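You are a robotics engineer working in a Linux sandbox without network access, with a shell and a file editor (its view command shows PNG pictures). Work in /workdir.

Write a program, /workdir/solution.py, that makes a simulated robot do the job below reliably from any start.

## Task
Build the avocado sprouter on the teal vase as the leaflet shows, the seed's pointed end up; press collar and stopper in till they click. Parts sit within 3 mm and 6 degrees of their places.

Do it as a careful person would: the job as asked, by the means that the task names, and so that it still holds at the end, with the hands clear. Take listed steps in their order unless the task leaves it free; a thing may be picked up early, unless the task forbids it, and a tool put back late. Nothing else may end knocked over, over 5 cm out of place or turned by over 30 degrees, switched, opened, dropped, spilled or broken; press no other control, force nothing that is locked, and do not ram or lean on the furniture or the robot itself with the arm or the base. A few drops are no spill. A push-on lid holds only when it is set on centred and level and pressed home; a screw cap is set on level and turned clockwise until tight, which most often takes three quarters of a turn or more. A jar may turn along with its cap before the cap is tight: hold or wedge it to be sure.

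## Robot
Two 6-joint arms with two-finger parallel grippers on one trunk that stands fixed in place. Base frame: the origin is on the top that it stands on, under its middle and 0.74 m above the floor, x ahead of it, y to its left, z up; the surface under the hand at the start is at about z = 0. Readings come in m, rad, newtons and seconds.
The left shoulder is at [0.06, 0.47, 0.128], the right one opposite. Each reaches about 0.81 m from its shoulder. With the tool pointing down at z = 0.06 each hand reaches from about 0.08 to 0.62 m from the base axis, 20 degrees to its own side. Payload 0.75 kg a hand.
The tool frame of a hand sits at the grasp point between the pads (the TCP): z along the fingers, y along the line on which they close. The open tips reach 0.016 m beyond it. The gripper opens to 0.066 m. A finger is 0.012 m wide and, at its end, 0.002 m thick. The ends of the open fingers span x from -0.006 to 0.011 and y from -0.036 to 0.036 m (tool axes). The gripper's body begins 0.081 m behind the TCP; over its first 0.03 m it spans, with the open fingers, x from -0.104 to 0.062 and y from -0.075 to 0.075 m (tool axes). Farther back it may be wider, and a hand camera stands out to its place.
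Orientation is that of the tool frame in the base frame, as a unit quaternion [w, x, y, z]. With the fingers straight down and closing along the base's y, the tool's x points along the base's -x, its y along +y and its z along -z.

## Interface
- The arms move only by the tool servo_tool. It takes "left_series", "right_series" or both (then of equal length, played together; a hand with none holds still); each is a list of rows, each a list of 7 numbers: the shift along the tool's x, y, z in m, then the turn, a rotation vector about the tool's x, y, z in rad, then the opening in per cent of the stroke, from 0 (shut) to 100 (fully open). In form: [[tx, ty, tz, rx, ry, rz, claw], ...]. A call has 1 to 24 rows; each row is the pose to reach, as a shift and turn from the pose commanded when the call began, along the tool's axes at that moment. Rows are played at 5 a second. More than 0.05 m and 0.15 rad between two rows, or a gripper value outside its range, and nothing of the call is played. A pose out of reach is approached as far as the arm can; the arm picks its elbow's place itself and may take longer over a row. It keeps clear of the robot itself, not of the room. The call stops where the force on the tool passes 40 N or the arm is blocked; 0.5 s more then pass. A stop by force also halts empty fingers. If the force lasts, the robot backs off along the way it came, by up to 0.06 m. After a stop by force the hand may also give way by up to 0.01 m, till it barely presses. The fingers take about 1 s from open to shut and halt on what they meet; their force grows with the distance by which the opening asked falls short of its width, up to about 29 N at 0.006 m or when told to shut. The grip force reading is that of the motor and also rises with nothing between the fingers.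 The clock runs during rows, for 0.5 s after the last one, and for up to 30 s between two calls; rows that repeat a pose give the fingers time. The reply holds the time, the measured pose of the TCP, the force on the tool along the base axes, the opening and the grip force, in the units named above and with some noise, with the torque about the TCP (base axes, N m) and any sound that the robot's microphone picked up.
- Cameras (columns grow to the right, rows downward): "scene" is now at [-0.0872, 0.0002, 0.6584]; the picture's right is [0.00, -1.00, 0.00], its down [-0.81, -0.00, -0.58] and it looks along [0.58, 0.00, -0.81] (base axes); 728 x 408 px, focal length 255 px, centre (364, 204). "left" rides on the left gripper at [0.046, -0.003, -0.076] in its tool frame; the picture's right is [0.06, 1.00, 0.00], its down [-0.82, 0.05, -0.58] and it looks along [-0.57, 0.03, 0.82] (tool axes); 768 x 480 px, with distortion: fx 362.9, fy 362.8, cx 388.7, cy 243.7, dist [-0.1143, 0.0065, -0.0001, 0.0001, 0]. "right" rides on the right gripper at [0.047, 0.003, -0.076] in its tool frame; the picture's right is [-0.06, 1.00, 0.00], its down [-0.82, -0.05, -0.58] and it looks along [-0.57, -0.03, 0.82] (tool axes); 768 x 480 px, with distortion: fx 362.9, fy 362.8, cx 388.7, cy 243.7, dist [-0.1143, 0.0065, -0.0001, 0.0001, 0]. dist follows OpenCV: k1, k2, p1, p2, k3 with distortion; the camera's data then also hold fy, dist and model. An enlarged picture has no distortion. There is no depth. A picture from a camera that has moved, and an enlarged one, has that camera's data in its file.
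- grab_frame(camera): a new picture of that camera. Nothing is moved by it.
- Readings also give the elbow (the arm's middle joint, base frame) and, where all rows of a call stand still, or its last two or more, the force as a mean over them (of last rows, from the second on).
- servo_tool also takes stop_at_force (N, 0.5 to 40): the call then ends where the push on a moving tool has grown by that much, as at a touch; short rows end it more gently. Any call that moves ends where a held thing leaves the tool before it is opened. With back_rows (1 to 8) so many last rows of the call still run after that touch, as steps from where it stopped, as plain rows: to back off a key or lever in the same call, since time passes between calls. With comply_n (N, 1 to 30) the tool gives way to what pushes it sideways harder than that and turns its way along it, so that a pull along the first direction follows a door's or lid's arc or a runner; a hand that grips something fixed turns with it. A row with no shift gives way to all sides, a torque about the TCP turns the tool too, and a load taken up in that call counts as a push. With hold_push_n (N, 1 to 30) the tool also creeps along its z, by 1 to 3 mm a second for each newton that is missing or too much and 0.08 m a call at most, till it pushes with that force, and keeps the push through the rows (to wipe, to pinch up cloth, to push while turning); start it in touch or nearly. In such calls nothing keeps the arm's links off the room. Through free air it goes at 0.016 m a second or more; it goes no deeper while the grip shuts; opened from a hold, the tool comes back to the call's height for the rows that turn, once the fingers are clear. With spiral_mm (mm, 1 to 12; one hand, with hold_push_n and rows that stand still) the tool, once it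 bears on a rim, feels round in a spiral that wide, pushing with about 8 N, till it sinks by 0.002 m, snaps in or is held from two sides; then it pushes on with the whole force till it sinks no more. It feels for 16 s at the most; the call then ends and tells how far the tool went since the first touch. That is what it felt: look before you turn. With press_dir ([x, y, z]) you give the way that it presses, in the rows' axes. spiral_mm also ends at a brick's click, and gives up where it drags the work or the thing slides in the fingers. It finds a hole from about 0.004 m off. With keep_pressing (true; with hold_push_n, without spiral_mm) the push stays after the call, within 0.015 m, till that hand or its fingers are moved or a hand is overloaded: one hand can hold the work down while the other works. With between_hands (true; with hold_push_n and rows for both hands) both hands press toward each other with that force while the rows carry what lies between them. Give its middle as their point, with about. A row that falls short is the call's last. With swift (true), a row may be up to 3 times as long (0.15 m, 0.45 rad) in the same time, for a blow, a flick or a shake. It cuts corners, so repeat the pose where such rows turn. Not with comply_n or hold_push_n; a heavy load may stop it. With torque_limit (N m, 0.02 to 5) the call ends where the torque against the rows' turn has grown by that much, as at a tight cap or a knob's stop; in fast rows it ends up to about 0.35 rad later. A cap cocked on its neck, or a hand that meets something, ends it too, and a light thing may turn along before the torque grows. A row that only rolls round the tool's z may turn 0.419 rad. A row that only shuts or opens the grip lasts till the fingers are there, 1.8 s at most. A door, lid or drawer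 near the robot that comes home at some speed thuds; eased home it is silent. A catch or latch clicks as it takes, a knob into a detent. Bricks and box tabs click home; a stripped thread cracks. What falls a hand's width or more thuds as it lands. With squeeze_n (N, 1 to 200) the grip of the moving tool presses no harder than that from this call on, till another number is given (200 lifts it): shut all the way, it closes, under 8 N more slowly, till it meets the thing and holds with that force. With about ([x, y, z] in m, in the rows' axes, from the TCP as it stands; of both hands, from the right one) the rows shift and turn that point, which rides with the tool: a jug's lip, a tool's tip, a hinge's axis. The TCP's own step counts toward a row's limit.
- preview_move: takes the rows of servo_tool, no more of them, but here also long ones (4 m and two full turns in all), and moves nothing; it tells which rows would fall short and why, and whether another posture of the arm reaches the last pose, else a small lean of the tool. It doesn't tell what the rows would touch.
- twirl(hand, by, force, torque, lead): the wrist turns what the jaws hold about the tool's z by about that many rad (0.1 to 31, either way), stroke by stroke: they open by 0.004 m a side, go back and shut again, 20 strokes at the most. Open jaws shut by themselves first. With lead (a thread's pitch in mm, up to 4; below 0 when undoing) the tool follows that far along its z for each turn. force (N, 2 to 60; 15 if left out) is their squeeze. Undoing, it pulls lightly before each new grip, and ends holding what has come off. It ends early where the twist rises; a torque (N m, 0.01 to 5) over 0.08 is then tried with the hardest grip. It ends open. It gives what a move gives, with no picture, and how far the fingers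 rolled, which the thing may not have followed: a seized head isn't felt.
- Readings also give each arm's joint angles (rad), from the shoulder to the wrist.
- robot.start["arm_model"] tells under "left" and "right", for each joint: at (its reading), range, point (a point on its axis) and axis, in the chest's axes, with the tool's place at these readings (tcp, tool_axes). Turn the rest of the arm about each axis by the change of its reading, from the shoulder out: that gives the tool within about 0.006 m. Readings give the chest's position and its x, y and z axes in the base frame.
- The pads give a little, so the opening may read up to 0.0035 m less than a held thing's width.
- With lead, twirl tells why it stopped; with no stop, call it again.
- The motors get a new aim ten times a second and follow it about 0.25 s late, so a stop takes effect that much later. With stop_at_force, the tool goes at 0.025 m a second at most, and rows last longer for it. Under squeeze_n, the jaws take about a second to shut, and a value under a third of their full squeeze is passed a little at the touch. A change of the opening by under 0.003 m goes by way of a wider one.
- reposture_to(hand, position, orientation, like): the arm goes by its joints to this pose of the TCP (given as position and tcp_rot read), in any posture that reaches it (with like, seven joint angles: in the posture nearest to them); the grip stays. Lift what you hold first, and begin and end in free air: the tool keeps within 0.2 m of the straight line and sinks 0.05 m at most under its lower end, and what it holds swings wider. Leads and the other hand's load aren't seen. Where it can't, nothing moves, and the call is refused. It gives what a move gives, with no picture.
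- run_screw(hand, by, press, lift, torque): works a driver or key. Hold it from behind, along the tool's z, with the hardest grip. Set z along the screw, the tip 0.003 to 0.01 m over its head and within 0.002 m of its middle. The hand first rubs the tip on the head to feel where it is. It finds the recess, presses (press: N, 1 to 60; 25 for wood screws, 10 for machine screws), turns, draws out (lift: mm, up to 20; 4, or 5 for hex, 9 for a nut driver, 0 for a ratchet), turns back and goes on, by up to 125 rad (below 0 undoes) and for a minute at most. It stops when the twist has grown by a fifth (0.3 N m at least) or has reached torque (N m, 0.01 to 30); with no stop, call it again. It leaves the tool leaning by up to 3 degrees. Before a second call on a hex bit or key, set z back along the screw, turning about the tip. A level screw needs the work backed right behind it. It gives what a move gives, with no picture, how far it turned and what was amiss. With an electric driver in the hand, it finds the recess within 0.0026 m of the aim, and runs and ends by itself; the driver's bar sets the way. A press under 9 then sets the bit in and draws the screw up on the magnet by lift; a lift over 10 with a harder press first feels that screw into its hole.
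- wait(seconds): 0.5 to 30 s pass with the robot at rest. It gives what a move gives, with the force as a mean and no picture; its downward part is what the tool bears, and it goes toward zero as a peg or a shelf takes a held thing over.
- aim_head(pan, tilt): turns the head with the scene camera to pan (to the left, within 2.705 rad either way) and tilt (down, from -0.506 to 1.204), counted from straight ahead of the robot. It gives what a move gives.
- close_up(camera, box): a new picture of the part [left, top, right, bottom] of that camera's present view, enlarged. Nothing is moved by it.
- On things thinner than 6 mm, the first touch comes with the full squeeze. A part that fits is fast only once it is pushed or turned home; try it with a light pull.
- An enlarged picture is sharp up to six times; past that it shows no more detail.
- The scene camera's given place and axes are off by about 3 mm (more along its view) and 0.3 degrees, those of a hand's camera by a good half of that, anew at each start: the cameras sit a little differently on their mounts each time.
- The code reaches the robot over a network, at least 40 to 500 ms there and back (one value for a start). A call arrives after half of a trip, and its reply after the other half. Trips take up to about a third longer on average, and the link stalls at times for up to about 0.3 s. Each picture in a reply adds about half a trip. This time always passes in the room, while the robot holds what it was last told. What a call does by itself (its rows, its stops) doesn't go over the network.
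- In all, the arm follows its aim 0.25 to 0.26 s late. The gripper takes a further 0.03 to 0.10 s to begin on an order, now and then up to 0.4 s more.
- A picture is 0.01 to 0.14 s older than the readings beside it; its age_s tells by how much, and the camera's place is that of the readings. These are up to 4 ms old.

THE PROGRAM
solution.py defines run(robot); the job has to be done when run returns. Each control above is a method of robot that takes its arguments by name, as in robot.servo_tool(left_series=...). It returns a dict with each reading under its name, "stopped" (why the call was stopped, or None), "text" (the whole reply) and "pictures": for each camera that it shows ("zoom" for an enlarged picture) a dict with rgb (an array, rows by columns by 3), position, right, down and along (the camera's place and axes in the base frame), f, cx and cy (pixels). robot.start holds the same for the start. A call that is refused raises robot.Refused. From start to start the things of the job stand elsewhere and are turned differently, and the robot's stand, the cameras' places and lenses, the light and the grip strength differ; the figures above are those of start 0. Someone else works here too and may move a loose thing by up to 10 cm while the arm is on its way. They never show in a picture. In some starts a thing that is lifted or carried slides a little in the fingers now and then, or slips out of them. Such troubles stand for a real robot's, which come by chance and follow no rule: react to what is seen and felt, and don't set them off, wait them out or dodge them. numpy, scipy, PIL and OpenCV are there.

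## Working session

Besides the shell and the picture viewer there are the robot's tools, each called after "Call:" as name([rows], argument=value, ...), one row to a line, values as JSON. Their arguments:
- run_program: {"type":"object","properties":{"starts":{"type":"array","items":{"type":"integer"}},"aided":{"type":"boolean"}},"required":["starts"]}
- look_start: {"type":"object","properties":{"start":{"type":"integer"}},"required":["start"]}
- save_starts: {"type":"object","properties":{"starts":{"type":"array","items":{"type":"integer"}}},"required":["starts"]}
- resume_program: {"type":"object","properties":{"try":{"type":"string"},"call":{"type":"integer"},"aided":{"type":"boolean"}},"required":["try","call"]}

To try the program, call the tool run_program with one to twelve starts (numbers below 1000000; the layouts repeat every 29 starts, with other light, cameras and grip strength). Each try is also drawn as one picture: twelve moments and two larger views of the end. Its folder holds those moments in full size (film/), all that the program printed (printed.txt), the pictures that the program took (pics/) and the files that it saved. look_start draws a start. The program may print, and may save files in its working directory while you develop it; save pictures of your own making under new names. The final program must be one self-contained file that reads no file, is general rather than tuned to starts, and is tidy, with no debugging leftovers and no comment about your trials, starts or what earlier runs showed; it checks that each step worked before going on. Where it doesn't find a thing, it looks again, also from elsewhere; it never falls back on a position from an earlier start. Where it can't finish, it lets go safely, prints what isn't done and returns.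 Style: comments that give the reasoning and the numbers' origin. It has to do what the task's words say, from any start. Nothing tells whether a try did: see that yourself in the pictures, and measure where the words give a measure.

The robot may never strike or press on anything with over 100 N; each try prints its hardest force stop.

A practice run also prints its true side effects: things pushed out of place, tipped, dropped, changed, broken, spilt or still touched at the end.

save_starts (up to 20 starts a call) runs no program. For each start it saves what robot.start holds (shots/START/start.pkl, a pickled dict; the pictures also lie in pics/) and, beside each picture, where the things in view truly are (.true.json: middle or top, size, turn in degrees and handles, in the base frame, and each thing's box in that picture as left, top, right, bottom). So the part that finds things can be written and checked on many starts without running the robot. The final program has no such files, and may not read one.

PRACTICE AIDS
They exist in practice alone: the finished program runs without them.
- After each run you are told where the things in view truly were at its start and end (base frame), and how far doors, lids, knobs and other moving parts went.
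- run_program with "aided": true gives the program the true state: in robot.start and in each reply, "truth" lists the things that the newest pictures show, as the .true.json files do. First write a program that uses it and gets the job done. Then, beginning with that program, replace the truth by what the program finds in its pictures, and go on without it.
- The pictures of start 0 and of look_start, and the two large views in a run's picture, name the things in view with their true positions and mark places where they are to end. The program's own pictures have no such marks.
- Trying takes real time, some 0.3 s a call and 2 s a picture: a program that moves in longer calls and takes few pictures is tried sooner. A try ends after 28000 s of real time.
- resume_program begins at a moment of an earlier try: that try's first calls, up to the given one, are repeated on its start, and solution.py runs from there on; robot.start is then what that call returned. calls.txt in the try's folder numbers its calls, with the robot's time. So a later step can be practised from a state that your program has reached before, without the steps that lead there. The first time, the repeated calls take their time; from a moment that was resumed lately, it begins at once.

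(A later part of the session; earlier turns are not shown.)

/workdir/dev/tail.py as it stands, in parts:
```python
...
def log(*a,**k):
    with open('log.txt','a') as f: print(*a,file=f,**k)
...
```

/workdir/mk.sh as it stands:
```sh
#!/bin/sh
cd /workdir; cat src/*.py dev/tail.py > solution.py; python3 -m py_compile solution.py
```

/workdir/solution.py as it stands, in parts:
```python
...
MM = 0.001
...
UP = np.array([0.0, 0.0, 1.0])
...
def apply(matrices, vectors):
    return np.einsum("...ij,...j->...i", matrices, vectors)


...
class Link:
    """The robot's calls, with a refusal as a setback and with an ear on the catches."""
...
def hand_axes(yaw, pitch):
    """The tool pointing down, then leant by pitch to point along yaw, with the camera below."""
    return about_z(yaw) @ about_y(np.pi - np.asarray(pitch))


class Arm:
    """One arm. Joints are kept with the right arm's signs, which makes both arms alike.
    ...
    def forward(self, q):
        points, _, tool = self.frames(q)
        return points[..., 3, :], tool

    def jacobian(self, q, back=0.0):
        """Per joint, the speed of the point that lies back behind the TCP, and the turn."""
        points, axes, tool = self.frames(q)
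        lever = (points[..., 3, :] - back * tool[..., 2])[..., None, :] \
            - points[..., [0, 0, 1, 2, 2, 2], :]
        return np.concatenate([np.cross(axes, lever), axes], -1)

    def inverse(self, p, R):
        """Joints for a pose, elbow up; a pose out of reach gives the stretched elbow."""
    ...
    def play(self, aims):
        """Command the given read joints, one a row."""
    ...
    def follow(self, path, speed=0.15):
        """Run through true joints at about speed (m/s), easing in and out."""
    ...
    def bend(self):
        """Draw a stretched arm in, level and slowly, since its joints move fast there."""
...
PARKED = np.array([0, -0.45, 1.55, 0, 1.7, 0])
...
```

```bash
cd /workdir; sed -n '/cradle right/,/seed right/p' runs/016_start37/log.txt | cut -c1-190; echo ......; sed -n '/stopper right/,$p' runs/016_start39/log.txt | grep -v confirm | cut -c1-190
```

```text
[86] cradle right 1.48 pitch 25 [0.304 0.085 0.116]
  route right 0.1 0.025 4 2 8
  confirm vase zoom_on 0.83
  confirm stopper zoom_on 0.88
  confirm seed look_at 0.72
  confirm dome look_at 0.42
      refit 0.67 0.66
learn right 0.83 15 moved [0.1 0.3 0.3] [ 0.07 -0.01 -0.  ] rms 0.25
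    cradle [0.96, 0.29, 0.33, 0.38, 0.36]
  standoff [0.5 0.8 0.2] [ 0. -0.  1.] 0.96 | true [0.174, -0.227, 0.01] tilt 0 mine [ 173.9 -227.8    9.2] 0.2
  arrive [ 1.2 -0.   1.8]
    nudge [-1.2 -0.1 -1.6] err [ 0.1 -0.5 -1.3] want [  0.   -0.    5.3   2.6 -10.9] got [ -2.4   3.5   6.1   4.7 -13.8] F [-0.9  1.6  2. ]
    nudge [-0.2  0.4  1. ] err [ 0.2 -0.6 -1.1] want [ 0.   0.  -0.   0.2 -2.1] got [-0.3 -0.4  0.9 -0.1 -0.9] F [-1.   1.1  1.1]
    nudge [-0.2  0.6  1.1] err [-0.4 -0.6 -1.1] want [ 0.   0.  -5.6  5.4  7.2] got [-0.2  1.7 -3.1  6.   3.7] F [-0.2 -4.1  0.6]
    nudge [0.3 0.6 1.1] err [0.2 0.9 0.2] want [ 0.   0.  -4.7  1.6  6.4] got [-0.9  0.1 -6.5  1.7  4.6] F [-1.  -3.5  0. ]
    nudge [-0.1 -0.8 -0.1] err [0.2 0.9 0.2] want [ 0.  -0.   0.   2.1  3.5] got [-0.2 -0.2 -0.3  0.4 -0. ] F [-0.5 -2.3 -0.3]
    nudge [-0.2 -0.9 -0.2] err [-0.9  0.5 -0.1] want [ 0.  -0.   0.   2.3  3.8] got [ 1.1  0.3 -0.1  5.5  1.6] F [-0.3 -0.6  0.2]
    nudge [ 0.8 -0.5  0.1] err [ 0.6 -1.6  0.9] want [ 0.  -0.   0.  -4.   3.3] got [-0.6  0.3 -1.6 -3.2 14. ] F [-1.5 -2.1  0.9]
    nudge [-0.4  1.4 -0.8] err [ 0.2 -1.1  0.7] want [ 0.   0.  -0.   0.8 -7.1] got [-0.1  0.1 -0.3  1.3 -1.4] F [-0.7 -2.3  0.4]
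    nudge [-0.2  1.1 -0.7] err [ 0.3 -0.4  0.9] want [ 0.   0.  -0.   0.  -5.6] got [-0.7  0.1 -1.6  0.9 -0.9] F [ 0.2 -3.1  1.4]
    nudge [-0.3  0.5 -0.9] err [-0.3  1.5  0.5] want [ 0.   0.  -0.   1.3 -2.7] got [ 1.   0.2 -0.1 -0.6 -9.2] F [-0.5 -1.9  2.5]
  width 0.0457
      refit 0.94 0.95
  load [ 0.5  0.1 -0.9] [ 0.1 -0.2 -0. ] 0.94 0.0457 | true [0.177, -0.226, 0.029] tilt 1 mine [ 176.4 -227.1   28.4] 0.8
  direct 0.79
  route right 0.1 0.025 8 3 1
      refit 0.93 0.93
  load [ 0.2  0.  -0.2] [-0.   0.1  0. ] 0.93 0.0457 | true [0.307, 0.094, 0.145] tilt 1 mine [304.8  93.9 144.3] 1.1
  seat collar [303.9  85.9  -0.1] 0.82 [-0. -0.  0.] 0.79 | true [0.307, 0.086, 0.115] tilt 0 mine [303.9  86.  114.4] 0.0
    nudge [0.5 0.3 7. ] err [ 0.1 -0.4  3.2] want [  0.    0.  -22.5  -1.4  19.2] got [ -0.3  -9.2 -15.   -2.1  13.4] F [-0.8 -0.6 -4.9]
      refit 0.95 0.95
  load [ 0.1  0.  -0.1] [ 0.   0.1 -0. ] 0.95 0.0457 | true [0.308, 0.086, 0.141] tilt 0 mine [305.5  85.9 140.6] 0.2
  seat collar [303.9  85.8  -0.3] 0.78 [-0. -0.  0.] 0.73 | true [0.307, 0.086, 0.115] tilt 0 mine [303.8  85.8 114.3] 0.0
   lower [ 1.7  0.1 14.7] tilt 0.4 push 0.0 1
    nudge [-1.3 -0.1 -2.5] err [ 0.5 -1.4 -0.7] want [ 0.  -0.   7.3  5.6 -4.2] got [  1.2  -9.4  27.5  -3.2 -19.1] F [ 6.2 12.8  0.9]
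   lower [ 0.8 -1.4 11.4] tilt 0.5 push 0.0 1
    nudge [-0.7  1.1 -1.1] err [-0.9 -0.8  1.3] want [ 0.   0.   4.7  4.9 -8.3] got [ 0.2 -0.3 -0.6  7.   2.2] F [-0.6 -0.6 -3.1]
   lower [-0.8 -1.1 11.6] tilt 0.6 push -4.0 1
    nudge [ 0.6  0.8 -1.3] err [-0.5 -0.6  1.7] want [  0.    0.    5.8  -1.2 -10.7] got [-0.2 -0.2 -0.6  0.6 -0.6] F [ 0.2  1.2 -0.8]
   lower [-0.7 -0.8 12. ] tilt 0.6 push -1.7 1
    nudge [ 0.5  0.7 -1.7] err [ 0.9  2.3 -0.2] want [  0.    0.    6.8  -1.3 -10.7] got [ -0.2  -0.7  12.2  -0.4 -28.2] F [ 5.7 10.8  2.3]
   lower [ 0.7  2.2 10.1] tilt 1.3 push 0.0 1
    nudge [-0.6 -1.7 -0. ] err [-0.8 -1.2 -2.2] want [ 0.  -0.   0.  -0.5  8.7] got [-0.2 -1.   4.9  1.6 10.7] F [ 1.4  3.4 -1.7]
   lower [-0.7 -0.8  7.9] tilt 0.7 push 0.0 1
    nudge [ 0.6  0.6 -2.5] err [0.  0.5 2.8] want [  0.    0.    9.5  -1.5 -13.5] got [ 0.3  0.3  0.2 -1.3 -6.1] F [3.6 8.5 2.7]
   lower [-0.1  0.4  8.2] tilt 0.9 push 4.4 1
    nudge [ 0.1 -0.3 -2.5] err [-0.3 -0.5 -0.4] want [ 0.  -0.   8.1 -1.2 -7.4] got [-0.1 -1.1 10.9 -0.3 -7.4] F [3.6 9.1 1.7]
   lower [-0.4 -0.4  5.3] tilt 0.7 push 1.4 1
    nudge [ 0.3  0.3 -2.5] err [-0.2  0.   2.1] want [  0.    0.    9.   -0.8 -11.5] got [-0.1 -0.2  2.2  0.3 -4.1] F [3.1 7.9 2.4]
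   lower [-0.3 -0.1  4.9] tilt 0.9 push 2.1 1
    nudge [ 0.2  0.  -2.5] err [-0.   0.  -1.9] want [ 0.   0.   8.7 -1.  -9.7] got [  2.1  -0.5  16.2  -7.3 -17.7] F [3.8 8.3 2.6]
   lower [-0.1  0.   0.5] tilt 0.8 push 0.3 1
      refit 0.97 0.97
  set [ 0.4  0.6 -0.5] [0.1 0.2] 0.97 | true [0.307, 0.087, 0.126] tilt 0 mine [304.2  86.4 125.4] 0.2
  route right 0.1 0.025 1 2 1
  confirm vase zoom_on 0.75
  confirm stopper zoom_on 0.87
  confirm seed zoom_on 0.9
  confirm dome zoom_on 0.62
  direct 1.58
[130] seed right 1.58 pitch 25 [0.304 0.086 0.122]
......
[189] stopper right 1.39 pitch 18 [0.206 0.018 0.2  ]
  route right 0.1 0.025 1 2 1
learn right 0.94 28 moved [-0.1 -0.1  0. ] [ 0.02 -0.03  0.01] rms 1.82
    stopper [0.86, 0.36, 0.39, 0.41, 0.44]
  standoff [0.6 1.3 0.3] [ 0. -0.  1.] 0.86 | true [0.375, -0.291, 0.012] tilt 0 mine [ 374.1 -291.9   11.6] 0.2
    nudge [2.9 0.1 0.3] err [-0.2 -1.5 -0.4] want [  0.   -0.    0.  -16.3  -9.9] got [ -4.5   1.8   0.5 -12.   -8. ] F [-1.3  0.   2.1]
  arrive [-2.1 -2.7 -1.2]
    nudge [1.9 2.5 1. ] err [ 1.1  0.4 -0.3] want [ 0.  -0.  -2.7  3.4 -9.9] got [ -1.6   0.3  -0.3   1.6 -20.4] F [-1.8 -1.3  0.9]
    nudge [-0.8 -0.1  0.3] err [-0.7 -1.1 -0.1] want [ 0.  -0.  -3.4  7.   9.4] got [-0.1  0.7 -5.3  6.9 19. ] F [-2.9 -2.6 -0.5]
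    nudge [0.6 1.  0.2] err [-0.  -0.2 -0.1] want [ 0.  -0.   0.   2.  -5.4] got [-0.1  0.2 -0.   1.7 -4.8] F [-2.4 -1.3  0.9]
  width 0.0246
      refit 0.9 0.88
  load [ 1.5 -0.1 -0.2] [ 0.2 -0.1 -0.1] 0.9 0.0246 | true [0.375, -0.29, 0.029] tilt 1 mine [ 374.  -291.4   29.2] 0.7
  direct 0.74
  route right 0.1 0.025 8 3 1
      refit 0.87 0.9
  load [ 0.5  0.1 -0.2] [-0.3 -0.1  0.1] 0.87 0.0246 | true [0.205, 0.027, 0.23] tilt 1 mine [206.4  27.  229.8] 0.8
  seat dome [206.1  17.9  -0.2] 0.76 [0.  0.1 0. ] 0.76 | true [0.205, 0.019, 0.167] tilt 0 mine [206.2  18.2 166.8] 0.0
    nudge [ 0.8 -1.4  2. ] err [-0.5  0.8  1.6] want [ 0.   0.  -7.4 -5.4 10.9] got [ 0.1 -6.8 -0.2 -2.4 -0.5] F [2.5 6.8 0.7]
      refit 0.88 0.86
  load [ 0.   0.  -0.1] [-0.1  0.   0. ] 0.88 0.0246 | true [0.204, 0.02, 0.226] tilt 1 mine [204.9  20.2 225.7] 0.7
  seat dome [206.3  17.8  -0.2] 0.77 [0.  0.1 0.1] 0.77 | true [0.205, 0.019, 0.167] tilt 0 mine [206.3  18.2 166.9] 0.0
   lower [-1.3  2.1 14.9] tilt 0.7 push 0.0 1
    nudge [ 1.1 -1.7 -2.5] err [ 1.4 -1.9  1.4] want [ 0.   0.   6.9 -6.7  0.2] got [-3.2 -8.8 16.5 -7.8 -4.4] F [2.8 9.3 2.9]
   lower [ 1.1 -1.5 13.8] tilt 0.6 push -0.8 1
    nudge [-0.9  1.2 -2.5] err [ 1.  -0.2  2.7] want [  0.   -0.    9.    5.5 -11.6] got [ 0.1  0.3 -0.3  0.5 -4.2] F [0.8 6.1 2.9]
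   lower [ 1.3 -0.5 14. ] tilt 0.8 push -0.8 1
    nudge [-1.   0.4 -2.5] err [-0.3  0.7 -0.7] want [ 0.  -0.   8.3  4.9 -7.3] got [  0.3  -0.7  12.2   6.6 -13.3] F [2.4 7.5 3. ]
   lower [-0.1  0.6 10.7] tilt 0.8 push 0.0 1
    nudge [ 0.1 -0.5 -2.5] err [-0.4  0.5  0.6] want [ 0.   0.   7.7 -0.9 -4.6] got [  0.4  -2.7  10.9   0.4 -10. ] F [3.3 9.1 4.7]
   lower [-0.4  0.6  8.8] tilt 1.0 push 0.0 1
    nudge [ 0.3 -0.5 -2.5] err [-0.2  0.6  2.4] want [ 0.   0.   7.8 -2.  -4.8] got [-0.3 -1.6  3.2  0.2 -3.7] F [2.7 8.  6.7]
   lower [-0.3  0.7  8.7] tilt 1.1 push 2.0 1
    nudge [ 0.2 -0.5 -2.5] err [-0.3  0.3  2.5] want [ 0.   0.   7.7 -1.6 -4.5] got [ 0.2 -3.4  5.8 -0.4 -5.1] F [1.9 8.7 6.5]
   lower [-0.3  0.5  8.7] tilt 1.2 push 1.8 1
    nudge [ 0.3 -0.4 -2.5] err [ 0.7 -1.8 -3. ] want [ 0.  -0.   7.9 -1.6 -5.5] got [-2.7 -1.3 18.4 -1.2 -8.1] F [2.3 6.1 2.9]
   lower [ 0.7 -1.7  3.3] tilt 0.7 push 0.0 1
    nudge [-0.5  1.4 -2.5] err [ 0.  -0.8  1.9] want [  0.   -0.    9.3   4.3 -13.5] got [-1.1  0.4  1.8  5.5 -3.2] F [1.4 3.7 2.9]
   lower [ 0.1 -1.2  2.6] tilt 0.9 push 0.0 1
[219]    heard snap stopped None
    nudge [-0.1  0.9 -2.5] err [ 0.7 -0.   0.5] want [  0.   -0.    9.    1.9 -11.9] got [  0.3  -0.8   8.8  -1.9 -12.8] F [2.3 4.3 4.3]
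   lower [ 0.7 -0.3  0.6] tilt 1.1 push 0.0 2
[220]    heard pop stopped None
    nudge [-0.6  0.2 -1.1] err [1.2 0.9 1.2] want [ 0.  -0.   3.8  2.9 -3.5] got [-1.3 -0.2  1.2  2.  -6.5] F [1.8 4.7 8. ]
   lower [1.3 0.8 0.7] tilt 1.4 push 3.7 1
    nudge [-1.1 -0.6 -2.5] err [1.1 0.6 2.4] want [ 0.   0.   7.4  3.7 -2.4] got [ 0.2 -5.   9.  -0.7 -9.5] F [2.4 3.5 8.9]
   lower [1.4 0.7 0.6] tilt 1.7 push 4.6 1
    nudge [-1.1 -0.6 -2.5] err [1.2 0.3 2.6] want [ 0.   0.   7.4  4.1 -2.6] got [-1.  -0.9  1.1  1.9 -0.1] F [1.4 1.3 1.4]
   lower [1.4 0.5 0.7] tilt 1.7 push -2.9 1
    nudge [-1.1 -0.4 -2.5] err [1.1 0.  2. ] want [ 0.   0.   7.6  4.5 -3.7] got [-3.4 -0.8  2.8  7.9 -1. ] F [1.8 2.7 8.2]
   lower [1.3 0.1 0.2] tilt 1.8 push 3.9 1
    nudge [-1.1 -0.1 -2.5] err [ 1.  -0.3  2.4] want [ 0.   0.   7.9  4.6 -5.4] got [-0.7 -5.4  9.4  1.6 -8.6] F [ 2.7  3.2 12.3]
   lower [ 1.2 -0.3  0.1] tilt 2.1 push 8.0 1
    nudge [-1.   0.2 -2.5] err [ 0.5 -0.5  2.5] want [ 0.  -0.   8.2  4.6 -7. ] got [ -0.6  -6.7  11.3   3.5 -10.3] F [ 2.8  3.3 14.1]
   lower [ 0.7 -0.6  0.1] tilt 2.5 push 9.8 1
    nudge [-0.6  0.5 -2.5] err [ 0.3 -0.5  2.5] want [ 0.  -0.   8.6  3.2 -9.1] got [-0.  -3.5  6.2  1.1 -6.5] F [ 2.1  2.6 14.4]
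   lower [ 0.5 -0.6  0.1] tilt 2.7 push 10.1 1
    nudge [-0.4  0.5 -2.5] err [ 0.1 -0.4  2.4] want [ 0.  -0.   8.6  2.4 -9.4] got [ 0.6 -3.7  6.8 -0.2 -7.3] F [ 1.9  2.5 15.8]
   lower [ 0.2 -0.5 -0. ] tilt 2.9 push 11.5 1
    nudge [-0.2  0.4 -2.5] err [0.1 0.1 2.6] want [ 10.   40.9 -63.1 -22.6  68.3] got [  4.7  35.  -60.9 -10.6  63.9] F [-0.9 -7.9 10.6]
   lower [0.2 0.  0.1] tilt 0.8 push 6.3 1
    nudge [-0.1 -0.  -2.5] err [0.2 0.  2.3] want [ 0.  -0.   8.2  0.6 -7. ] got [ 1.4 -4.3  8.1 -3.3 -8.7] F [ 0.4 -5.2 16.1]
   lower [ 0.2  0.  -0.1] tilt 0.9 push 11.8 1
    nudge [-0.2 -0.  -2.5] err [0.2 0.3 2.5] want [ 0.  -0.   8.1  0.7 -6.9] got [ 0.1 -0.4  0.9  0.  -1.9] F [ 2.  -0.1 20.2]
   lower [ 0.2  0.3 -0.2] tilt 1.0 push 15.9 1
    nudge [-0.2 -0.2 -2.5] err [0.3 0.5 2.5] want [ 0.  -0.   8.   0.5 -6. ] got [ 0.2 -2.3  4.4 -0.8 -6.3] F [ 0.8 -2.3 22.8]
   lower [ 0.4  0.6 -0.2] tilt 1.2 push 18.5 1
      refit 0.89 0.89
  set [-0.3  1.   0.2] [-0. -0.] 0.89 | true [0.205, 0.019, 0.211] tilt 0 mine [205.9  19.2 211. ] 0.0
  route right 0.1 0.025 1 2 1
      refit 0.75 0.76
final collar [-0.5 -0.9 -0.4] [-0.7  0.1] 0.75 | true [0.205, 0.018, 0.115] tilt 0 mine [205.8  16.9 114. ] 0.7
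      refit 0.69 0.7
final cradle [-0.6 -0.4 -0.4] [ 0.2 -0.3] 0.69 | true [0.205, 0.019, 0.126] tilt 0 mine [205.6  17.6 125.6] 0.4
      refit 0.58 0.65
final seed [-0.4  0.1  0.1] [ 0.5 -0.3] 0.58 | true [0.206, 0.019, 0.145] tilt 0 mine [205.8  18.1 144.8] 0.6
      refit 0.72 0.77
final dome [ 0.1  0.2 -0.4] [ 0.7 -0.2] 0.72 | true [0.205, 0.019, 0.167] tilt 0 mine [206.4  18.3 166.4] 0.7
      refit 0.89 0.89
final stopper [-0.2  0.1 -0.6] [-0.6 -0. ] 0.89 | true [0.205, 0.019, 0.211] tilt 0 mine [206.   18.3 210.2] 0.6
```

```bash
cd /workdir && cat dev/e7.py | cut -c1-200; cat dev/n1.py | cut -c1-200 | head -30; python3 - <<'E'
import pickle
st=pickle.load(open('/workdir/shots/0/start.pkl','rb'))
for k,v in st['arm_model']['right'].items(): print(k,v)
E
```

```text
import pickle
def run(robot):
    a=Arm(robot,'right'); b=Arm(robot,'left'); b.bend(); b.follow([b.joints+[0,-.3,0,0,0,0],PARKED]); a.bend(); log=[]
    p0=np.array([.25,.02,.25]); R=hand_axes(1.2,.4); rng=np.random.default_rng(0)
    def rec(tag): log.append((tag,a.aim.copy(),a.read.copy(),{k:v for k,v in a.reply.items() if k.startswith('right') or k=='clock'}))
    for tag,step,opt,n in (('0.2',.2,{},2),('0.6',.6,{},2),('1.5',1.5,{},2),('5',5,{},2),('20',20,{},4),('5f',5,dict(stop_at_force=40),2),('5n',5,{},10)):
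        a.follow([a.inverse(p0+UP*.02,R)]); a.follow([a.inverse(p0,R)]); rec('s')
        for k in range(24):
            p,Q=a.forward(a.aim); a.play([a.inverse(p+UP*step*MM*(-1)**k*min(1,(i+1)/(n-1)),Q) for i in range(n)],**opt); rec(tag)
    a.follow([a.inverse(p0+UP*.02,R)]); rec('s')
    for k in range(120):
        t=p0+UP*abs(k%16-8)*2.5*MM; a.nudge(t,R,.8); rec('n'); log[-1][3]['t']=t
    pickle.dump(log,open('log.pkl','wb'))
exec(open('/workdir/dev/lib.py').read())
class Rb: pass
rb=Rb(); rb.start=pickle.load(open('shots/3/start.pkl','rb')); a=Arm(rb,'right')
L=pickle.load(open(sorted(glob.glob('runs/*_start32/log.pkl'))[-1],'rb'))
tags=np.array([l[0] for l in L]); A=np.array([l[1] for l in L]); Q=np.array([l[2] for l in L])
W=np.array([l[3]['right_wrist_force']+l[3]['right_ft_torque'] for l in L]); T=-apply(a.jacobian(Q),W)
dQ=np.diff(Q,axis=0,prepend=Q[:1]); dA=np.diff(A,axis=0,prepend=A[:1]); dT=np.diff(T,axis=0,prepend=T[:1])
for t in ('0.2','0.6','1.5','5','20','5f','5n'):
    m=tags==t; print(t,(dQ[m]*1e3).std(0),dT[m].std(0))
m=tags=='n'
for j in range(6):
    x=(dA-dQ)[tags!='s',j]; y=dT[tags!='s',j]; print(j,'K',round(x@y/(x@x),1),'corr',round(np.corrcoef(x,y)[0,1],2),'tau when moving +/-',T[m&(dQ[:,j]>.002),j].mean().round(2),T[m&(dQ[:,j]<-.002),j].m
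E=(a.forward(Q[m])[0]-np.array([l[3]['t'] for l in L if l[0]=='n']))@about_z(1.2)/MM; print(E.std(0),E.mean(0))
print(np.c_[E,dA[m][:,[1,2,4]]*1e3,dQ[m][:,[1,2,4]]*1e3,T[m][:,[1,2,4]]][32:52])
at [0.88698, 0.17523, 0.0, 1.30655, 0.00332, 1.67517, 0.88191]
range [[-3.05433, 3.05433], [-1.81514, 1.22173], [0.0, 0.0], [0.03491, 3.10669], [-3.05433, 3.05433], [-1.8326, 2.19911], [-3.05433, 3.05433]]
point [[0.06, -0.47, -0.048], [0.06, -0.47, 0.0], [0.06, -0.47, 0.0], [0.1301, -0.384, 0.2851], [0.2559, -0.2296, 0.3029], [0.3189, -0.1524, 0.3118], [0.3176, -0.1534, 0.207]]
axis [[0.0, 0.0, 1.0], [-0.7751, 0.6318, 0.0], [0.0, 0.0, 0.0], [-0.7751, 0.6318, 0.0], [0.6293, 0.7721, 0.089], [-0.7753, 0.6316, 0.0034], [-0.0123, -0.0097, -0.9999]]
slides [False, False, False, False, False, False, False]
tcp [0.3165, -0.1544, 0.112]
tool_axes [[-0.9999, -0.0045, 0.0116], [-0.0046, 0.9999, -0.0097], [-0.0115, -0.0097, -0.9999]]
```

```bash
cd /workdir && cat > dev/e8.py <<'E'

import pickle
def run(robot):
    link=Link(robot); last={}
    oc=link.call
    def call(n,**k): r=oc(n,**k); last['r']=r; return r
    link.call=call
    a=Arm(link,'right'); b=Arm(link,'left'); b.bend(); b.follow([b.joints+[0,-.3,0,0,0,0],PARKED]); a.bend(); L=[]
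    p0=np.array([.30,.06,.22]); R=hand_axes(1.15,.43)
    def rec(tag): L.append((tag,a.aim.copy(),a.read.copy(),{k:v for k,v in last['r'].items() if k.startswith('right') or k in('clock','text')}))
    def reset(): a.follow([a.inverse(p0+UP*.02,R)]); a.follow([a.inverse(p0,R)],.03); rec('s')
    reset()
    for k in range(8): a.play([a.aim]*5); rec('null')
    for tag,d,n in (('pitch',[0,0,0,0,2,0],12),('elbow',[0,0,3,0,0,0],10),('both',[0,0,8,0,-8,0],8),('roll',[0,0,0,2,0,0],8),('waist',[1.5,0,0,0,0,0],8),('sh',[0,4,0,0,0,0],10)):
        reset()
        for s in (1,-1):
            for k in range(n): a.play([a.aim+s*np.array(d)*1e-3]*5); rec(tag)
    reset()
    for s in (1,-1):
        for k in range(10):
            p,Q=a.forward(a.aim); a.play([a.inverse(p-s*UP*2*MM,Q)]*5); rec('z')
    pickle.dump(L,open('log.pkl','wb'))
E
cat src/*.py dev/tail.py dev/e8.py > solution.py
cat > dev/n2.py <<'E'
exec(open('/workdir/dev/lib.py').read())
class Rb: pass
rb=Rb(); rb.start=pickle.load(open('shots/3/start.pkl','rb')); a=Arm(rb,'right')
L=pickle.load(open(sorted(glob.glob('runs/*/log.pkl'))[-1],'rb'))
tags=np.array([l[0] for l in L]); A=np.array([l[1] for l in L]); Q=np.array([l[2] for l in L])
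W=np.array([l[3]['right_wrist_force']+l[3]['right_ft_torque'] for l in L]); T=-apply(a.jacobian(Q),W)
np.set_printoptions(precision=1,suppress=True,linewidth=200,formatter={'float':lambda x:f'{x:5.1f}'})
for i,t in enumerate(tags):
    if t=='s': k=i
    if t in sys.argv[1:]: print(t[:2],(A[i]-A[k])[:5]*1e3,(Q[i]-Q[k])[:5]*1e3,T[i,:5]*10)
E
```

```text
(no output)
```

Call:
run_program(starts=[37], aided=true)

```text
start 37: the program ran to its end; ended at 279 s after 159 calls; force stops 0; side effects: none; picture: runs/017_start37/film.png
truly, at the start (base frame, m): sprouting vase middle [0.307, 0.086, 0.056], turned 20.0 degrees; seed cradle middle [0.174, -0.227, 0.01], turned 148.0 degrees; avocado seed middle [0.309, -0.307, 0.022], turned 51.0 degrees; glass dome middle [0.291, -0.241, 0.047], turned 90.0 degrees; cork collar middle [0.361, -0.154, 0.016], turned 130.0 degrees; vent stopper middle [0.172, -0.128, 0.012], turned 29.0 degrees; sprouter parts tray middle [0.322, -0.17, 0.007], turned -90.0 degrees; sprouter leaflet middle [0.582, -0.107, 0.133], turned -97.0 degrees
truly, at the end (base frame, m): sprouting vase middle [0.307, 0.086, 0.056], turned 20.0 degrees; seed cradle middle [0.174, -0.227, 0.01], turned 148.0 degrees; avocado seed middle [0.309, -0.307, 0.022], turned 51.0 degrees; glass dome middle [0.291, -0.241, 0.047], turned 90.0 degrees; cork collar middle [0.361, -0.154, 0.016], turned 130.0 degrees; vent stopper middle [0.172, -0.128, 0.012], turned 29.0 degrees; sprouter parts tray middle [0.322, -0.17, 0.007], turned -90.0 degrees; sprouter leaflet middle [0.582, -0.107, 0.133], turned -97.0 degrees
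```

```bash
cd /workdir && ./mk.sh; python3 dev/n2.py null pitch elbow both
```

```text
nu [  0.0   0.0   0.0   0.0   0.0] [  0.1  -0.8   0.6   0.0  -0.6] [  2.5   2.6  23.7   0.8  21.4]
nu [  0.0   0.0   0.0   0.0   0.0] [  0.7  -2.4   2.0   0.1  -1.1] [  1.8   5.1  23.6   0.9  20.1]
nu [  0.0   0.0   0.0   0.0   0.0] [  0.6  -2.9   2.0   0.9  -1.1] [  1.5   2.3  21.6   0.6  19.5]
nu [  0.0   0.0   0.0   0.0   0.0] [  0.6  -3.1   1.7   0.9  -1.4] [  0.0   3.0  18.8   0.6  16.5]
nu [  0.0   0.0   0.0   0.0   0.0] [  0.8  -3.5   1.5   0.9  -1.2] [  2.9   3.6  17.9   1.2  15.4]
nu [  0.0   0.0   0.0   0.0   0.0] [  1.2  -4.6   2.5   0.5  -2.0] [ -0.5   0.4  16.0   0.2  15.3]
nu [  0.0   0.0   0.0   0.0   0.0] [  1.4  -5.2   2.7   0.5  -2.2] [  3.8   1.2  13.9   1.6  12.7]
nu [  0.0   0.0   0.0   0.0   0.0] [  1.6  -6.5   4.4   0.5  -2.1] [  4.6   0.5  13.0   2.0  12.2]
pi [  0.0   0.0   0.0   0.0   2.0] [ -0.5  -0.5  10.4   0.1  -4.8] [  1.9   4.3  28.6   0.2  25.1]
pi [  0.0   0.0   0.0   0.0   4.0] [ -0.7  -1.8  11.8   0.1  -5.4] [ -1.8   6.8  28.9  -1.4  24.2]
pi [  0.0   0.0   0.0   0.0   6.0] [ -0.8  -5.8  21.4   0.1 -10.2] [  1.1   5.9  29.7   0.2  25.0]
pi [  0.0   0.0   0.0   0.0   8.0] [ -0.6  -6.5  21.6  -3.0  -8.9] [ -1.1  -2.1  13.8  -0.8  15.4]
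pi [  0.0   0.0   0.0   0.0  10.0] [ -0.7  -7.0  21.2  -3.0  -9.0] [ -2.1  -3.2  13.0  -1.3  15.0]
pi [  0.0   0.0   0.0   0.0  12.0] [ -0.8  -7.7  20.9  -3.0  -8.6] [  3.3  -6.3   8.3   0.6  11.9]
pi [  0.0   0.0   0.0   0.0  14.0] [ -1.3  -8.7  14.4  -2.1  10.7] [ -1.9 -10.5 -11.8  -0.6  -5.2]
pi [  0.0   0.0   0.0   0.0  16.0] [ -1.3  -9.0  13.5  -2.1  11.3] [ -4.3  -2.8   5.8  -1.4   7.1]
pi [  0.0   0.0   0.0   0.0  18.0] [ -1.3  -8.9  12.8  -2.6  10.5] [ -2.1   0.8   8.6  -0.5   8.2]
pi [  0.0   0.0   0.0   0.0  20.0] [ -1.4  -9.7  13.1  -2.6  10.4] [  0.5   0.9  11.4   0.6  10.3]
pi [  0.0   0.0   0.0   0.0  22.0] [ -1.4 -10.8  19.7  -2.1   7.2] [ -3.7   1.2  22.7  -1.0  20.5]
pi [  0.0   0.0   0.0   0.0  24.0] [ -1.7 -11.0  22.4  -0.7   8.2] [ -3.7  -8.8   1.7  -0.8   7.0]
pi [  0.0   0.0   0.0   0.0  22.0] [ -1.6 -12.0  22.1  -0.9  10.5] [ -2.6 -12.8  -9.6  -0.8  -2.2]
pi [  0.0   0.0   0.0   0.0  20.0] [ -2.1 -12.4  15.9  -0.4  15.7] [  1.5 -12.1 -14.4   0.7  -7.1]
pi [  0.0   0.0   0.0   0.0  18.0] [ -2.2 -12.9  15.3  -0.4  15.8] [ -0.1 -11.6 -12.8   0.4  -6.0]
pi [  0.0   0.0   0.0   0.0  16.0] [ -2.1 -13.3  15.3  -2.4  14.2] [  5.0  -0.6   6.3   1.5   5.8]
pi [  0.0   0.0   0.0   0.0  14.0] [ -1.7 -13.7  14.0  -4.1  13.5] [  1.1 -15.1 -18.2  -0.7 -10.0]
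pi [  0.0   0.0   0.0   0.0  12.0] [ -2.1 -13.9  13.6   0.3   4.6] [  2.6   6.1  20.4   1.3  16.1]
pi [  0.0   0.0   0.0   0.0  10.0] [ -2.1 -14.0  13.5   0.3   4.6] [  0.4   3.9   4.8   0.3   2.4]
pi [  0.0   0.0   0.0   0.0   8.0] [ -2.1 -14.4  13.1   0.3   4.8] [ -1.6 -14.1 -11.3   0.3  -3.8]
pi [  0.0   0.0   0.0   0.0   6.0] [ -1.8 -15.1  13.6  -2.6  -0.2] [  2.6   6.9  17.2   0.3  12.4]
pi [  0.0   0.0   0.0   0.0   4.0] [ -1.7 -15.6  13.6  -3.2   0.1] [  1.5  -4.3  -2.8   0.1  -0.4]
pi [  0.0   0.0   0.0   0.0   2.0] [ -2.2 -15.5  12.5  -2.4  -0.0] [  2.4  -5.6  -3.8   0.4  -0.9]
pi [  0.0   0.0   0.0   0.0   0.0] [ -2.0 -15.9  12.5  -2.4  -1.8] [  1.6  -2.1  -1.7   1.3  -1.4]
el [  0.0   0.0   3.0   0.0   0.0] [  0.0  -1.1   6.6   0.0  -4.4] [  1.9   1.0  20.8   1.2  18.9]
el [  0.0   0.0   6.0   0.0   0.0] [  0.2  -1.5   5.2   0.0   5.8] [  0.4 -15.7 -13.4  -0.2  -4.7]
el [  0.0   0.0   9.0   0.0   0.0] [  0.3  -1.7   5.0  -0.3   5.9] [  3.7   1.3  13.3   1.1  11.6]
el [  0.0   0.0  12.0   0.0   0.0] [  0.5  -2.3   6.9  -0.8   2.4] [  3.4   5.8  19.0   1.5  14.7]
el [  0.0   0.0  15.0   0.0   0.0] [  0.6  -2.5   8.6  -0.6   2.4] [  2.1  13.9  23.7   0.7  16.3]
el [  0.0   0.0  18.0   0.0   0.0] [  1.0  -3.5  16.4  -0.7  -0.1] [ -0.7  -1.1   4.9  -0.3   5.9]
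el [  0.0   0.0  21.0   0.0   0.0] [  0.5  -3.3  20.5  -0.6  -1.4] [  4.0   9.8  24.9   1.5  18.4]
el [  0.0   0.0  24.0   0.0   0.0] [  1.2  -4.0  20.5  -0.9   2.1] [ -2.9  -4.0  -4.2  -1.0  -1.6]
el [  0.0   0.0  27.0   0.0   0.0] [  1.0  -4.0  22.7  -0.8  -0.6] [  5.4  13.0  23.9   1.7  15.9]
el [  0.0   0.0  30.0   0.0   0.0] [  1.1  -4.9  33.3  -0.7  -5.7] [ -2.6  -6.5  -5.2  -1.1  -1.0]
el [  0.0   0.0  27.0   0.0   0.0] [  1.6  -4.5  31.8  -1.9  -1.0] [  1.2 -11.5 -15.2   0.4  -8.3]
el [  0.0   0.0  24.0   0.0   0.0] [  1.6  -5.0  25.5  -2.4   4.6] [ -3.1 -17.4 -20.6  -1.0 -10.2]
el [  0.0   0.0  21.0   0.0   0.0] [  1.4  -5.4  24.8  -1.3   4.7] [  2.2 -16.7 -15.7   1.2  -6.3]
el [  0.0   0.0  18.0   0.0   0.0] [  1.5  -6.1  18.5   0.5   7.9] [ -1.9  -3.7  -4.1  -0.1  -2.6]
el [  0.0   0.0  15.0   0.0   0.0] [  1.4  -5.0  13.7   1.9   7.3] [ -5.1  -2.8  -0.5  -0.9   0.2]
el [  0.0   0.0  12.0   0.0   0.0] [  1.4  -5.5  14.0  -2.0   5.0] [ -4.9  -6.6  -3.9  -1.0  -0.8]
el [  0.0   0.0   9.0   0.0   0.0] [  1.5  -5.4  11.8  -1.7   4.6] [ -1.5  -8.2 -14.3  -0.1  -8.9]
el [  0.0   0.0   6.0   0.0   0.0] [  1.3  -6.0   3.3  -1.4   4.2] [  3.4   5.3  13.5   1.8   9.9]
el [  0.0   0.0   3.0   0.0   0.0] [  1.5  -6.4   3.7  -1.4   3.9] [  3.7  -5.7  -4.7   1.8  -1.1]
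el [  0.0   0.0   0.0   0.0   0.0] [  1.7  -6.9   3.7  -2.0   3.6] [ -5.4  -7.7  -6.9  -1.3  -3.1]
bo [  0.0   0.0   8.0   0.0  -8.0] [ -0.5  -0.4   5.0  -0.1  -6.1] [  4.0   6.9  28.9   0.9  23.7]
bo [  0.0   0.0  16.0   0.0 -16.0] [ -0.1  -1.2  17.2  -0.0 -17.5] [  4.9   4.6  27.5   1.0  23.1]
bo [  0.0   0.0  24.0   0.0 -24.0] [ -0.0  -2.7  25.9  -0.5 -26.1] [ -1.5   4.1  27.6  -0.6  23.5]
bo [  0.0   0.0  32.0   0.0 -32.0] [ -0.2  -3.8  33.7  -0.5 -32.8] [  2.1   5.6  28.6   0.3  23.7]
bo [  0.0   0.0  40.0   0.0 -40.0] [  0.3  -4.1  44.0  -0.5 -41.8] [ -5.0   2.9  25.9  -2.2  22.2]
bo [  0.0   0.0  48.0   0.0 -48.0] [ -0.0  -4.9  44.7  -0.3 -45.7] [  5.0  -2.9   4.1   2.2   5.8]
bo [  0.0   0.0  56.0   0.0 -56.0] [  0.0  -5.3  45.0  -0.3 -46.7] [ -1.3   4.4  19.5   0.3  15.4]
bo [  0.0   0.0  64.0   0.0 -64.0] [ -0.1  -5.1  53.4  -0.0 -56.2] [  0.1   9.6  24.4   0.8  17.3]
bo [  0.0   0.0  56.0   0.0 -56.0] [  0.2  -6.0  54.1  -0.3 -54.5] [ -4.2  -4.6  -4.1  -1.0  -1.0]
bo [  0.0   0.0  48.0   0.0 -48.0] [  0.3  -7.1  49.9  -0.4 -46.8] [  1.4  -7.5  -6.7   1.1  -2.2]
bo [  0.0   0.0  40.0   0.0 -40.0] [  0.1  -6.7  42.9  -0.5 -38.8] [  3.1 -11.2 -11.6   1.8  -4.8]
bo [  0.0   0.0  32.0   0.0 -32.0] [  0.3  -7.5  34.3  -0.4 -29.7] [ -1.8 -13.1 -13.4  -0.0  -5.6]
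bo [  0.0   0.0  24.0   0.0 -24.0] [  0.2  -7.8  27.1   0.3 -23.6] [  0.8 -12.5 -15.2   0.8  -7.5]
bo [  0.0   0.0  16.0   0.0 -16.0] [  0.3  -8.1  18.5   0.3 -14.3] [ -4.8 -14.0 -14.4  -1.0  -6.2]
bo [  0.0   0.0   8.0   0.0  -8.0] [  0.1  -9.0   8.5   1.0  -5.5] [ -1.8 -17.0 -18.8  -0.2  -9.1]
bo [  0.0   0.0   0.0   0.0   0.0] [ -0.1  -9.5  -1.4   0.5   4.3] [ -1.0 -10.7 -11.4  -0.1  -5.2]
```

```bash
cd /workdir && sed -n '216,237p' runs/016_start39/calls.txt | tr '\n' ';'; cat > dev/e9.py <<'E'
import numpy as np
from scipy.spatial.transform import Rotation
SIDE='right'
def run(robot):
    r=robot.start; print(list(r)[:30] if 0 else '', r.get('heard'))
    def rep(tag):
        t={x['name']:x for x in robot.grab_frame(camera=SIDE)['truth']}
        print(tag,r[SIDE+'_position'],r[SIDE+'_wrist_force'],r.get('heard'),r['stopped'],[t[n]['centre'][2] for n in('cork collar','glass dome','vent stopper') if n in t])
        return t
    def mv(d):
        nonlocal r
        w,*xyz=r[SIDE+'_tcp_rot']; R=Rotation.from_quat([*xyz,w]).as_matrix()
        r=robot.servo_tool(**{SIDE+'_series':[[*map(float,R.T@np.array(d)*1e-3*k),0,0,0,0] for k in(.5,1,1)]})
    print(rep('0')['vent stopper'])
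    for i in range(9): mv([0,0,2.5]); rep('up')
    for i in range(11): mv([0,0,-2.5]); rep('dn')
E
cp dev/e9.py solution.py
```

```text
216 356.2 s servo_tool;217 357.2 s servo_tool;218 358.1 s servo_tool;219 359.1 s servo_tool;220 360.1 s servo_tool;221 361.0 s servo_tool;222 362.0 s servo_tool;223 362.9 s servo_tool;224 363.9 s servo_tool;225 364.9 s servo_tool;226 365.9 s servo_tool;227 366.8 s servo_tool;228 368.4 s servo_tool;229 369.4 s servo_tool;230 370.3 s servo_tool;231 371.3 s servo_tool;232 372.2 s servo_tool;233 374.0 s servo_tool;234 376.8 s servo_tool;235 376.8 s close_up;236 382.6 s servo_tool;237 382.7 s close_up;
```

Call:
resume_program(try="016_start39", call=220, aided=true)

```text
start 39: the program ran to its end; ended at 385 s after 41 calls; force stops 0; side effects: sp stopper is still touched; picture: runs/018_start39/film.png
truly, at the start (base frame, m): sprouting vase middle [0.205, 0.017, 0.056], turned -178.0 degrees; seed cradle middle [0.087, -0.148, 0.01], turned 98.0 degrees; avocado seed middle [0.32, -0.12, 0.027], turned -18.0 degrees; glass dome middle [0.241, -0.396, 0.042], turned 143.0 degrees; cork collar middle [0.327, 0.117, 0.011], turned 151.0 degrees; vent stopper middle [0.375, -0.291, 0.012], turned -8.0 degrees; sprouter leaflet middle [0.527, 0.023, 0.133], turned -83.0 degrees; sprouter parts tray middle [0.272, -0.22, 0.007], turned -90.0 degrees
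truly, at the end (base frame, m): sprouting vase middle [0.205, 0.017, 0.056], turned -178.0 degrees; seed cradle middle [0.205, 0.019, 0.126], turned 84.0 degrees; avocado seed middle [0.206, 0.02, 0.145], turned -29.0 degrees; glass dome middle [0.205, 0.02, 0.167], turned -157.0 degrees; cork collar middle [0.205, 0.018, 0.115], turned 126.0 degrees; vent stopper middle [0.205, 0.02, 0.211], turned 73.0 degrees; sprouter parts tray middle [0.272, -0.22, 0.007], turned -90.0 degrees; sprouter leaflet middle [0.527, 0.023, 0.133], turned -83.0 degrees
 pop
0 [0.2062, 0.0237, 0.2311] [2.3, 5.2, 9.0] pop None [0.115, 0.168, 0.212]
{'name': 'vent stopper', 'centre': [0.206, 0.021, 0.212], 'size': [0.026, 0.026, 0.023], 'yaw': 72.0, 'tilt': 0, 'foot_top_z': [0.2, 0.223]}
up [0.2061, 0.0232, 0.2311] [0.8, 2.2, 1.4] None None [0.115, 0.167, 0.212]
up [0.206, 0.0215, 0.2315] [-1.1, -4.5, -3.7] snap None [0.115, 0.168, 0.212]
up [0.2058, 0.021, 0.2324] [-0.8, -5.6, -5.6] None None [0.115, 0.169, 0.213]
up [0.2055, 0.0209, 0.2352] [-1.9, -4.7, -4.3] None None [0.115, 0.172, 0.216]
up [0.2055, 0.0209, 0.2381] [-1.5, -5.1, -6.1] None None [0.115, 0.174, 0.219]
up [0.2055, 0.021, 0.2427] [-1.6, -7.2, -4.7] None None [0.115, 0.179, 0.223]
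up [0.2054, 0.0209, 0.2462] [-2.7, -7.6, -6.5] None None [0.115, 0.183, 0.227]
up [0.2051, 0.0204, 0.2483] [-1.6, -6.7, -5.3] None None [0.115, 0.185, 0.229]
up [0.2053, 0.0201, 0.2498] [-2.1, -6.0, -5.1] None None [0.115, 0.186, 0.23]
dn [0.2053, 0.0203, 0.25] [-0.8, -2.1, -1.2] None None [0.115, 0.186, 0.231]
dn [0.2054, 0.0217, 0.2499] [0.9, 3.3, 1.7] None None [0.115, 0.186, 0.23]
dn [0.2053, 0.0218, 0.2446] [1.3, 3.2, 2.0] None None [0.115, 0.181, 0.225]
dn [0.2053, 0.0221, 0.2432] [1.0, 2.9, 1.9] None None [0.115, 0.179, 0.223]
dn [0.2054, 0.0221, 0.2392] [1.8, 4.2, 2.7] None None [0.115, 0.175, 0.22]
dn [0.2058, 0.0221, 0.2356] [1.4, 4.3, 2.7] None None [0.115, 0.172, 0.216]
dn [0.2058, 0.0221, 0.233] [1.3, 4.0, 2.5] None None [0.115, 0.169, 0.214]
dn [0.2061, 0.0223, 0.232] [1.5, 3.2, 2.5] None None [0.115, 0.168, 0.212]
dn [0.2064, 0.0232, 0.2313] [2.2, 5.4, 7.3] pop None [0.115, 0.168, 0.212]
dn [0.2063, 0.0233, 0.2312] [2.0, 4.8, 8.9] None None [0.115, 0.167, 0.211]
dn [0.2061, 0.0228, 0.2311] [1.9, 6.9, 9.1] None None [0.115, 0.167, 0.211]
```

```bash
cd /workdir && cat > dev/e9.py <<'E'
import numpy as np
from scipy.spatial.transform import Rotation
SIDE='left'
def run(robot):
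    r=robot.start; p0=np.array(r[SIDE+'_position']); out=open('o.txt','w')
    def rep(tag,pic=0):
        t={x['name']:x for x in robot.grab_frame(camera=SIDE)['truth']} if pic or r.get('heard') else {}
        print(tag,np.round((r[SIDE+'_position']-p0)*1e3,1),r[SIDE+'_wrist_force'],r.get('heard') or '',r['stopped'] or '',[(t[n]['centre'],t[n]['tilt']) for n in('sprouting vase','cork collar') if n in t] or '',file=out,flush=True)
    def mv(d):
        nonlocal r
        w,*xyz=r[SIDE+'_tcp_rot']; R=Rotation.from_quat([*xyz,w]).as_matrix()
        r=robot.servo_tool(**{SIDE+'_series':[[*map(float,R.T@np.array(d)*1e-3*k),0,0,0,0] for k in(.5,1,1)]})
    rep('0',1)
    def seq(tag,d,n):
        for i in range(n): mv(d); rep(tag,i==n-1)
    seq('dn',[0,0,-2],6); seq('up',[0,0,2],5)
    seq('+x',[1.5,0,0],4); seq('-x',[-1.5,0,0],8); seq('+x',[1.5,0,0],4)
    seq('up',[0,0,2],10); seq('dn',[0,0,-2],10)
E
cp dev/e9.py solution.py
```

```text
(no output)
```

Call:
resume_program(try="016_start39", call=66, aided=true)

```text
start 39: the program ran to its end; ended at 191 s after 57 calls; force stops 0; side effects: sp collar is still touched; picture: runs/019_start39/film.png
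truly, at the start (base frame, m): sprouting vase middle [0.205, 0.017, 0.056], turned -178.0 degrees; seed cradle middle [0.087, -0.148, 0.01], turned 98.0 degrees; avocado seed middle [0.32, -0.12, 0.027], turned -18.0 degrees; glass dome middle [0.241, -0.396, 0.042], turned 143.0 degrees; cork collar middle [0.327, 0.117, 0.011], turned 151.0 degrees; vent stopper middle [0.375, -0.291, 0.012], turned -8.0 degrees; sprouter leaflet middle [0.527, 0.023, 0.133], turned -83.0 degrees; sprouter parts tray middle [0.272, -0.22, 0.007], turned -90.0 degrees
truly, at the end (base frame, m): sprouting vase middle [0.205, 0.017, 0.056], turned -178.0 degrees; seed cradle middle [0.087, -0.148, 0.01], turned 98.0 degrees; avocado seed middle [0.32, -0.12, 0.027], turned -18.0 degrees; glass dome middle [0.241, -0.396, 0.042], turned 143.0 degrees; cork collar middle [0.205, 0.017, 0.115], turned 127.0 degrees; vent stopper middle [0.375, -0.291, 0.012], turned -8.0 degrees; sprouter parts tray middle [0.272, -0.22, 0.007], turned -90.0 degrees; sprouter leaflet middle [0.527, 0.023, 0.133], turned -83.0 degrees
```

```bash
cd /workdir && cat runs/019_start39/o.txt
```

```text
0 [0. 0. 0.] [1.2, -5.5, 8.3] snap  [([0.205, 0.017, 0.056], 0), ([0.205, 0.017, 0.115], 0)]
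dn [-0.1  0.  -0.2] [0.6, -4.7, 9.8]   
dn [-0.1  0.  -0.2] [0.4, -1.6, 11.1]   
dn [-0.1  0.  -0.3] [-0.4, -0.5, 12.1]   
dn [-0.2 -0.1 -0.3] [-2.1, 1.1, 14.6]   
dn [-0.2 -0.1 -0.3] [-1.1, 2.5, 16.7]   
dn [-0.2 -0.1 -0.4] [-1.1, 1.8, 18.6]   [([0.205, 0.017, 0.056], 0), ([0.205, 0.017, 0.115], 0)]
up [-0.2 -0.1 -0.4] [-3.8, 5.6, 12.5]   
up [-0.2 -0.1 -0.4] [-1.9, 3.1, 9.3]   
up [-0.1 -0.1 -0.4] [-1.7, 3.8, 6.5]   
up [-0.2 -0.1 -0.4] [-3.2, 2.6, 5.0]   
up [-0.2 -0.1 -0.4] [-1.4, 2.4, 1.0]   [([0.205, 0.017, 0.056], 0), ([0.205, 0.017, 0.115], 0)]
+x [-0.2 -0.1 -0.5] [-0.2, 3.0, 1.9]   
+x [-0.2 -0.1 -0.5] [-1.8, 3.1, 1.8]   
+x [-0.2 -0.2 -0.5] [-3.6, 5.9, 3.0]   
+x [-0.1 -0.2 -0.5] [-2.2, 5.5, 3.4]   [([0.205, 0.017, 0.056], 0), ([0.205, 0.017, 0.115], 0)]
-x [-0.1 -0.2 -0.5] [-2.7, 4.2, 4.4]   
-x [ 0.3 -0.2 -0.6] [-0.9, 3.5, 3.7]   
-x [ 0.3 -0.2 -0.6] [-0.7, 2.2, 5.5]   
-x [ 0.3 -0.2 -0.6] [1.0, -3.8, 9.8]   
-x [ 0.3 -0.2 -0.6] [1.9, -4.1, 10.3]   
-x [ 0.3 -0.1 -0.6] [1.7, -5.5, 10.3]   
-x [ 0.3 -0.1 -0.6] [2.3, -3.4, 6.7]   
-x [ 0.2  0.  -0.6] [2.7, -4.3, 7.6]   [([0.205, 0.017, 0.056], 0), ([0.205, 0.017, 0.115], 0)]
+x [ 0.2  0.  -0.6] [2.4, -5.9, 7.9]   
+x [ 0.2  0.  -0.6] [1.4, -2.0, 5.1]   
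+x [ 0.2  0.  -0.6] [0.2, 1.3, 5.2]   
+x [ 0.2  0.  -0.6] [-0.1, 0.5, 3.6]   [([0.205, 0.017, 0.056], 0), ([0.205, 0.017, 0.115], 0)]
up [ 0.2  0.  -0.6] [-1.7, 1.7, 1.7]   
up [ 0.   0.3 -0.4] [-1.4, 2.8, -0.6]   
up [-0.4  0.8 -0.3] [-1.9, 2.1, -2.6]   
up [-0.5  1.4 -0.2] [-2.0, 2.1, -3.9]   
up [-1.1  2.7  0.5] [-1.0, 2.5, -2.3] pop  [([0.205, 0.018, 0.056], 1), ([0.204, 0.019, 0.116], 1)]
up [-0.7  2.3  3.2] [-1.6, 3.1, -2.5]   
up [-0.5  2.2  4.2] [-0.5, 2.4, -3.1]   
up [-0.5  1.9  5.2] [-0.5, 1.2, -1.9]   
up [-0.8  2.8  6.1] [-0.7, 1.8, -2.2]   
up [-1.  3.  8.] [-0.2, 2.0, -2.2]   [([0.205, 0.017, 0.056], 0), ([0.204, 0.02, 0.123], 0)]
dn [-0.9  2.7  8.2] [0.0, -0.1, -0.7]   
dn [-0.3  1.6  8.3] [0.7, -3.0, 1.2]   
dn [-0.2  0.9  7.7] [1.3, -3.8, 2.3]   
dn [0.  0.7 7. ] [0.1, -3.1, 2.0]   
dn [0.2 0.7 6.4] [2.1, -3.3, 2.0]   
dn [0.2 0.4 5.4] [-0.1, -1.6, 2.7]   
dn [0.1 1.  2.2] [0.4, -1.6, 1.6]   
dn [0.2 0.9 1.7] [0.5, -1.4, 3.2]   
dn [-0.1  0.9 -0.1] [0.5, -3.8, 4.6] snap  [([0.205, 0.018, 0.056], 0), ([0.205, 0.018, 0.115], 1)]
dn [-0.2  0.7 -0.4] [0.9, -2.8, 9.7]   [([0.205, 0.017, 0.056], 0), ([0.205, 0.017, 0.115], 0)]
```

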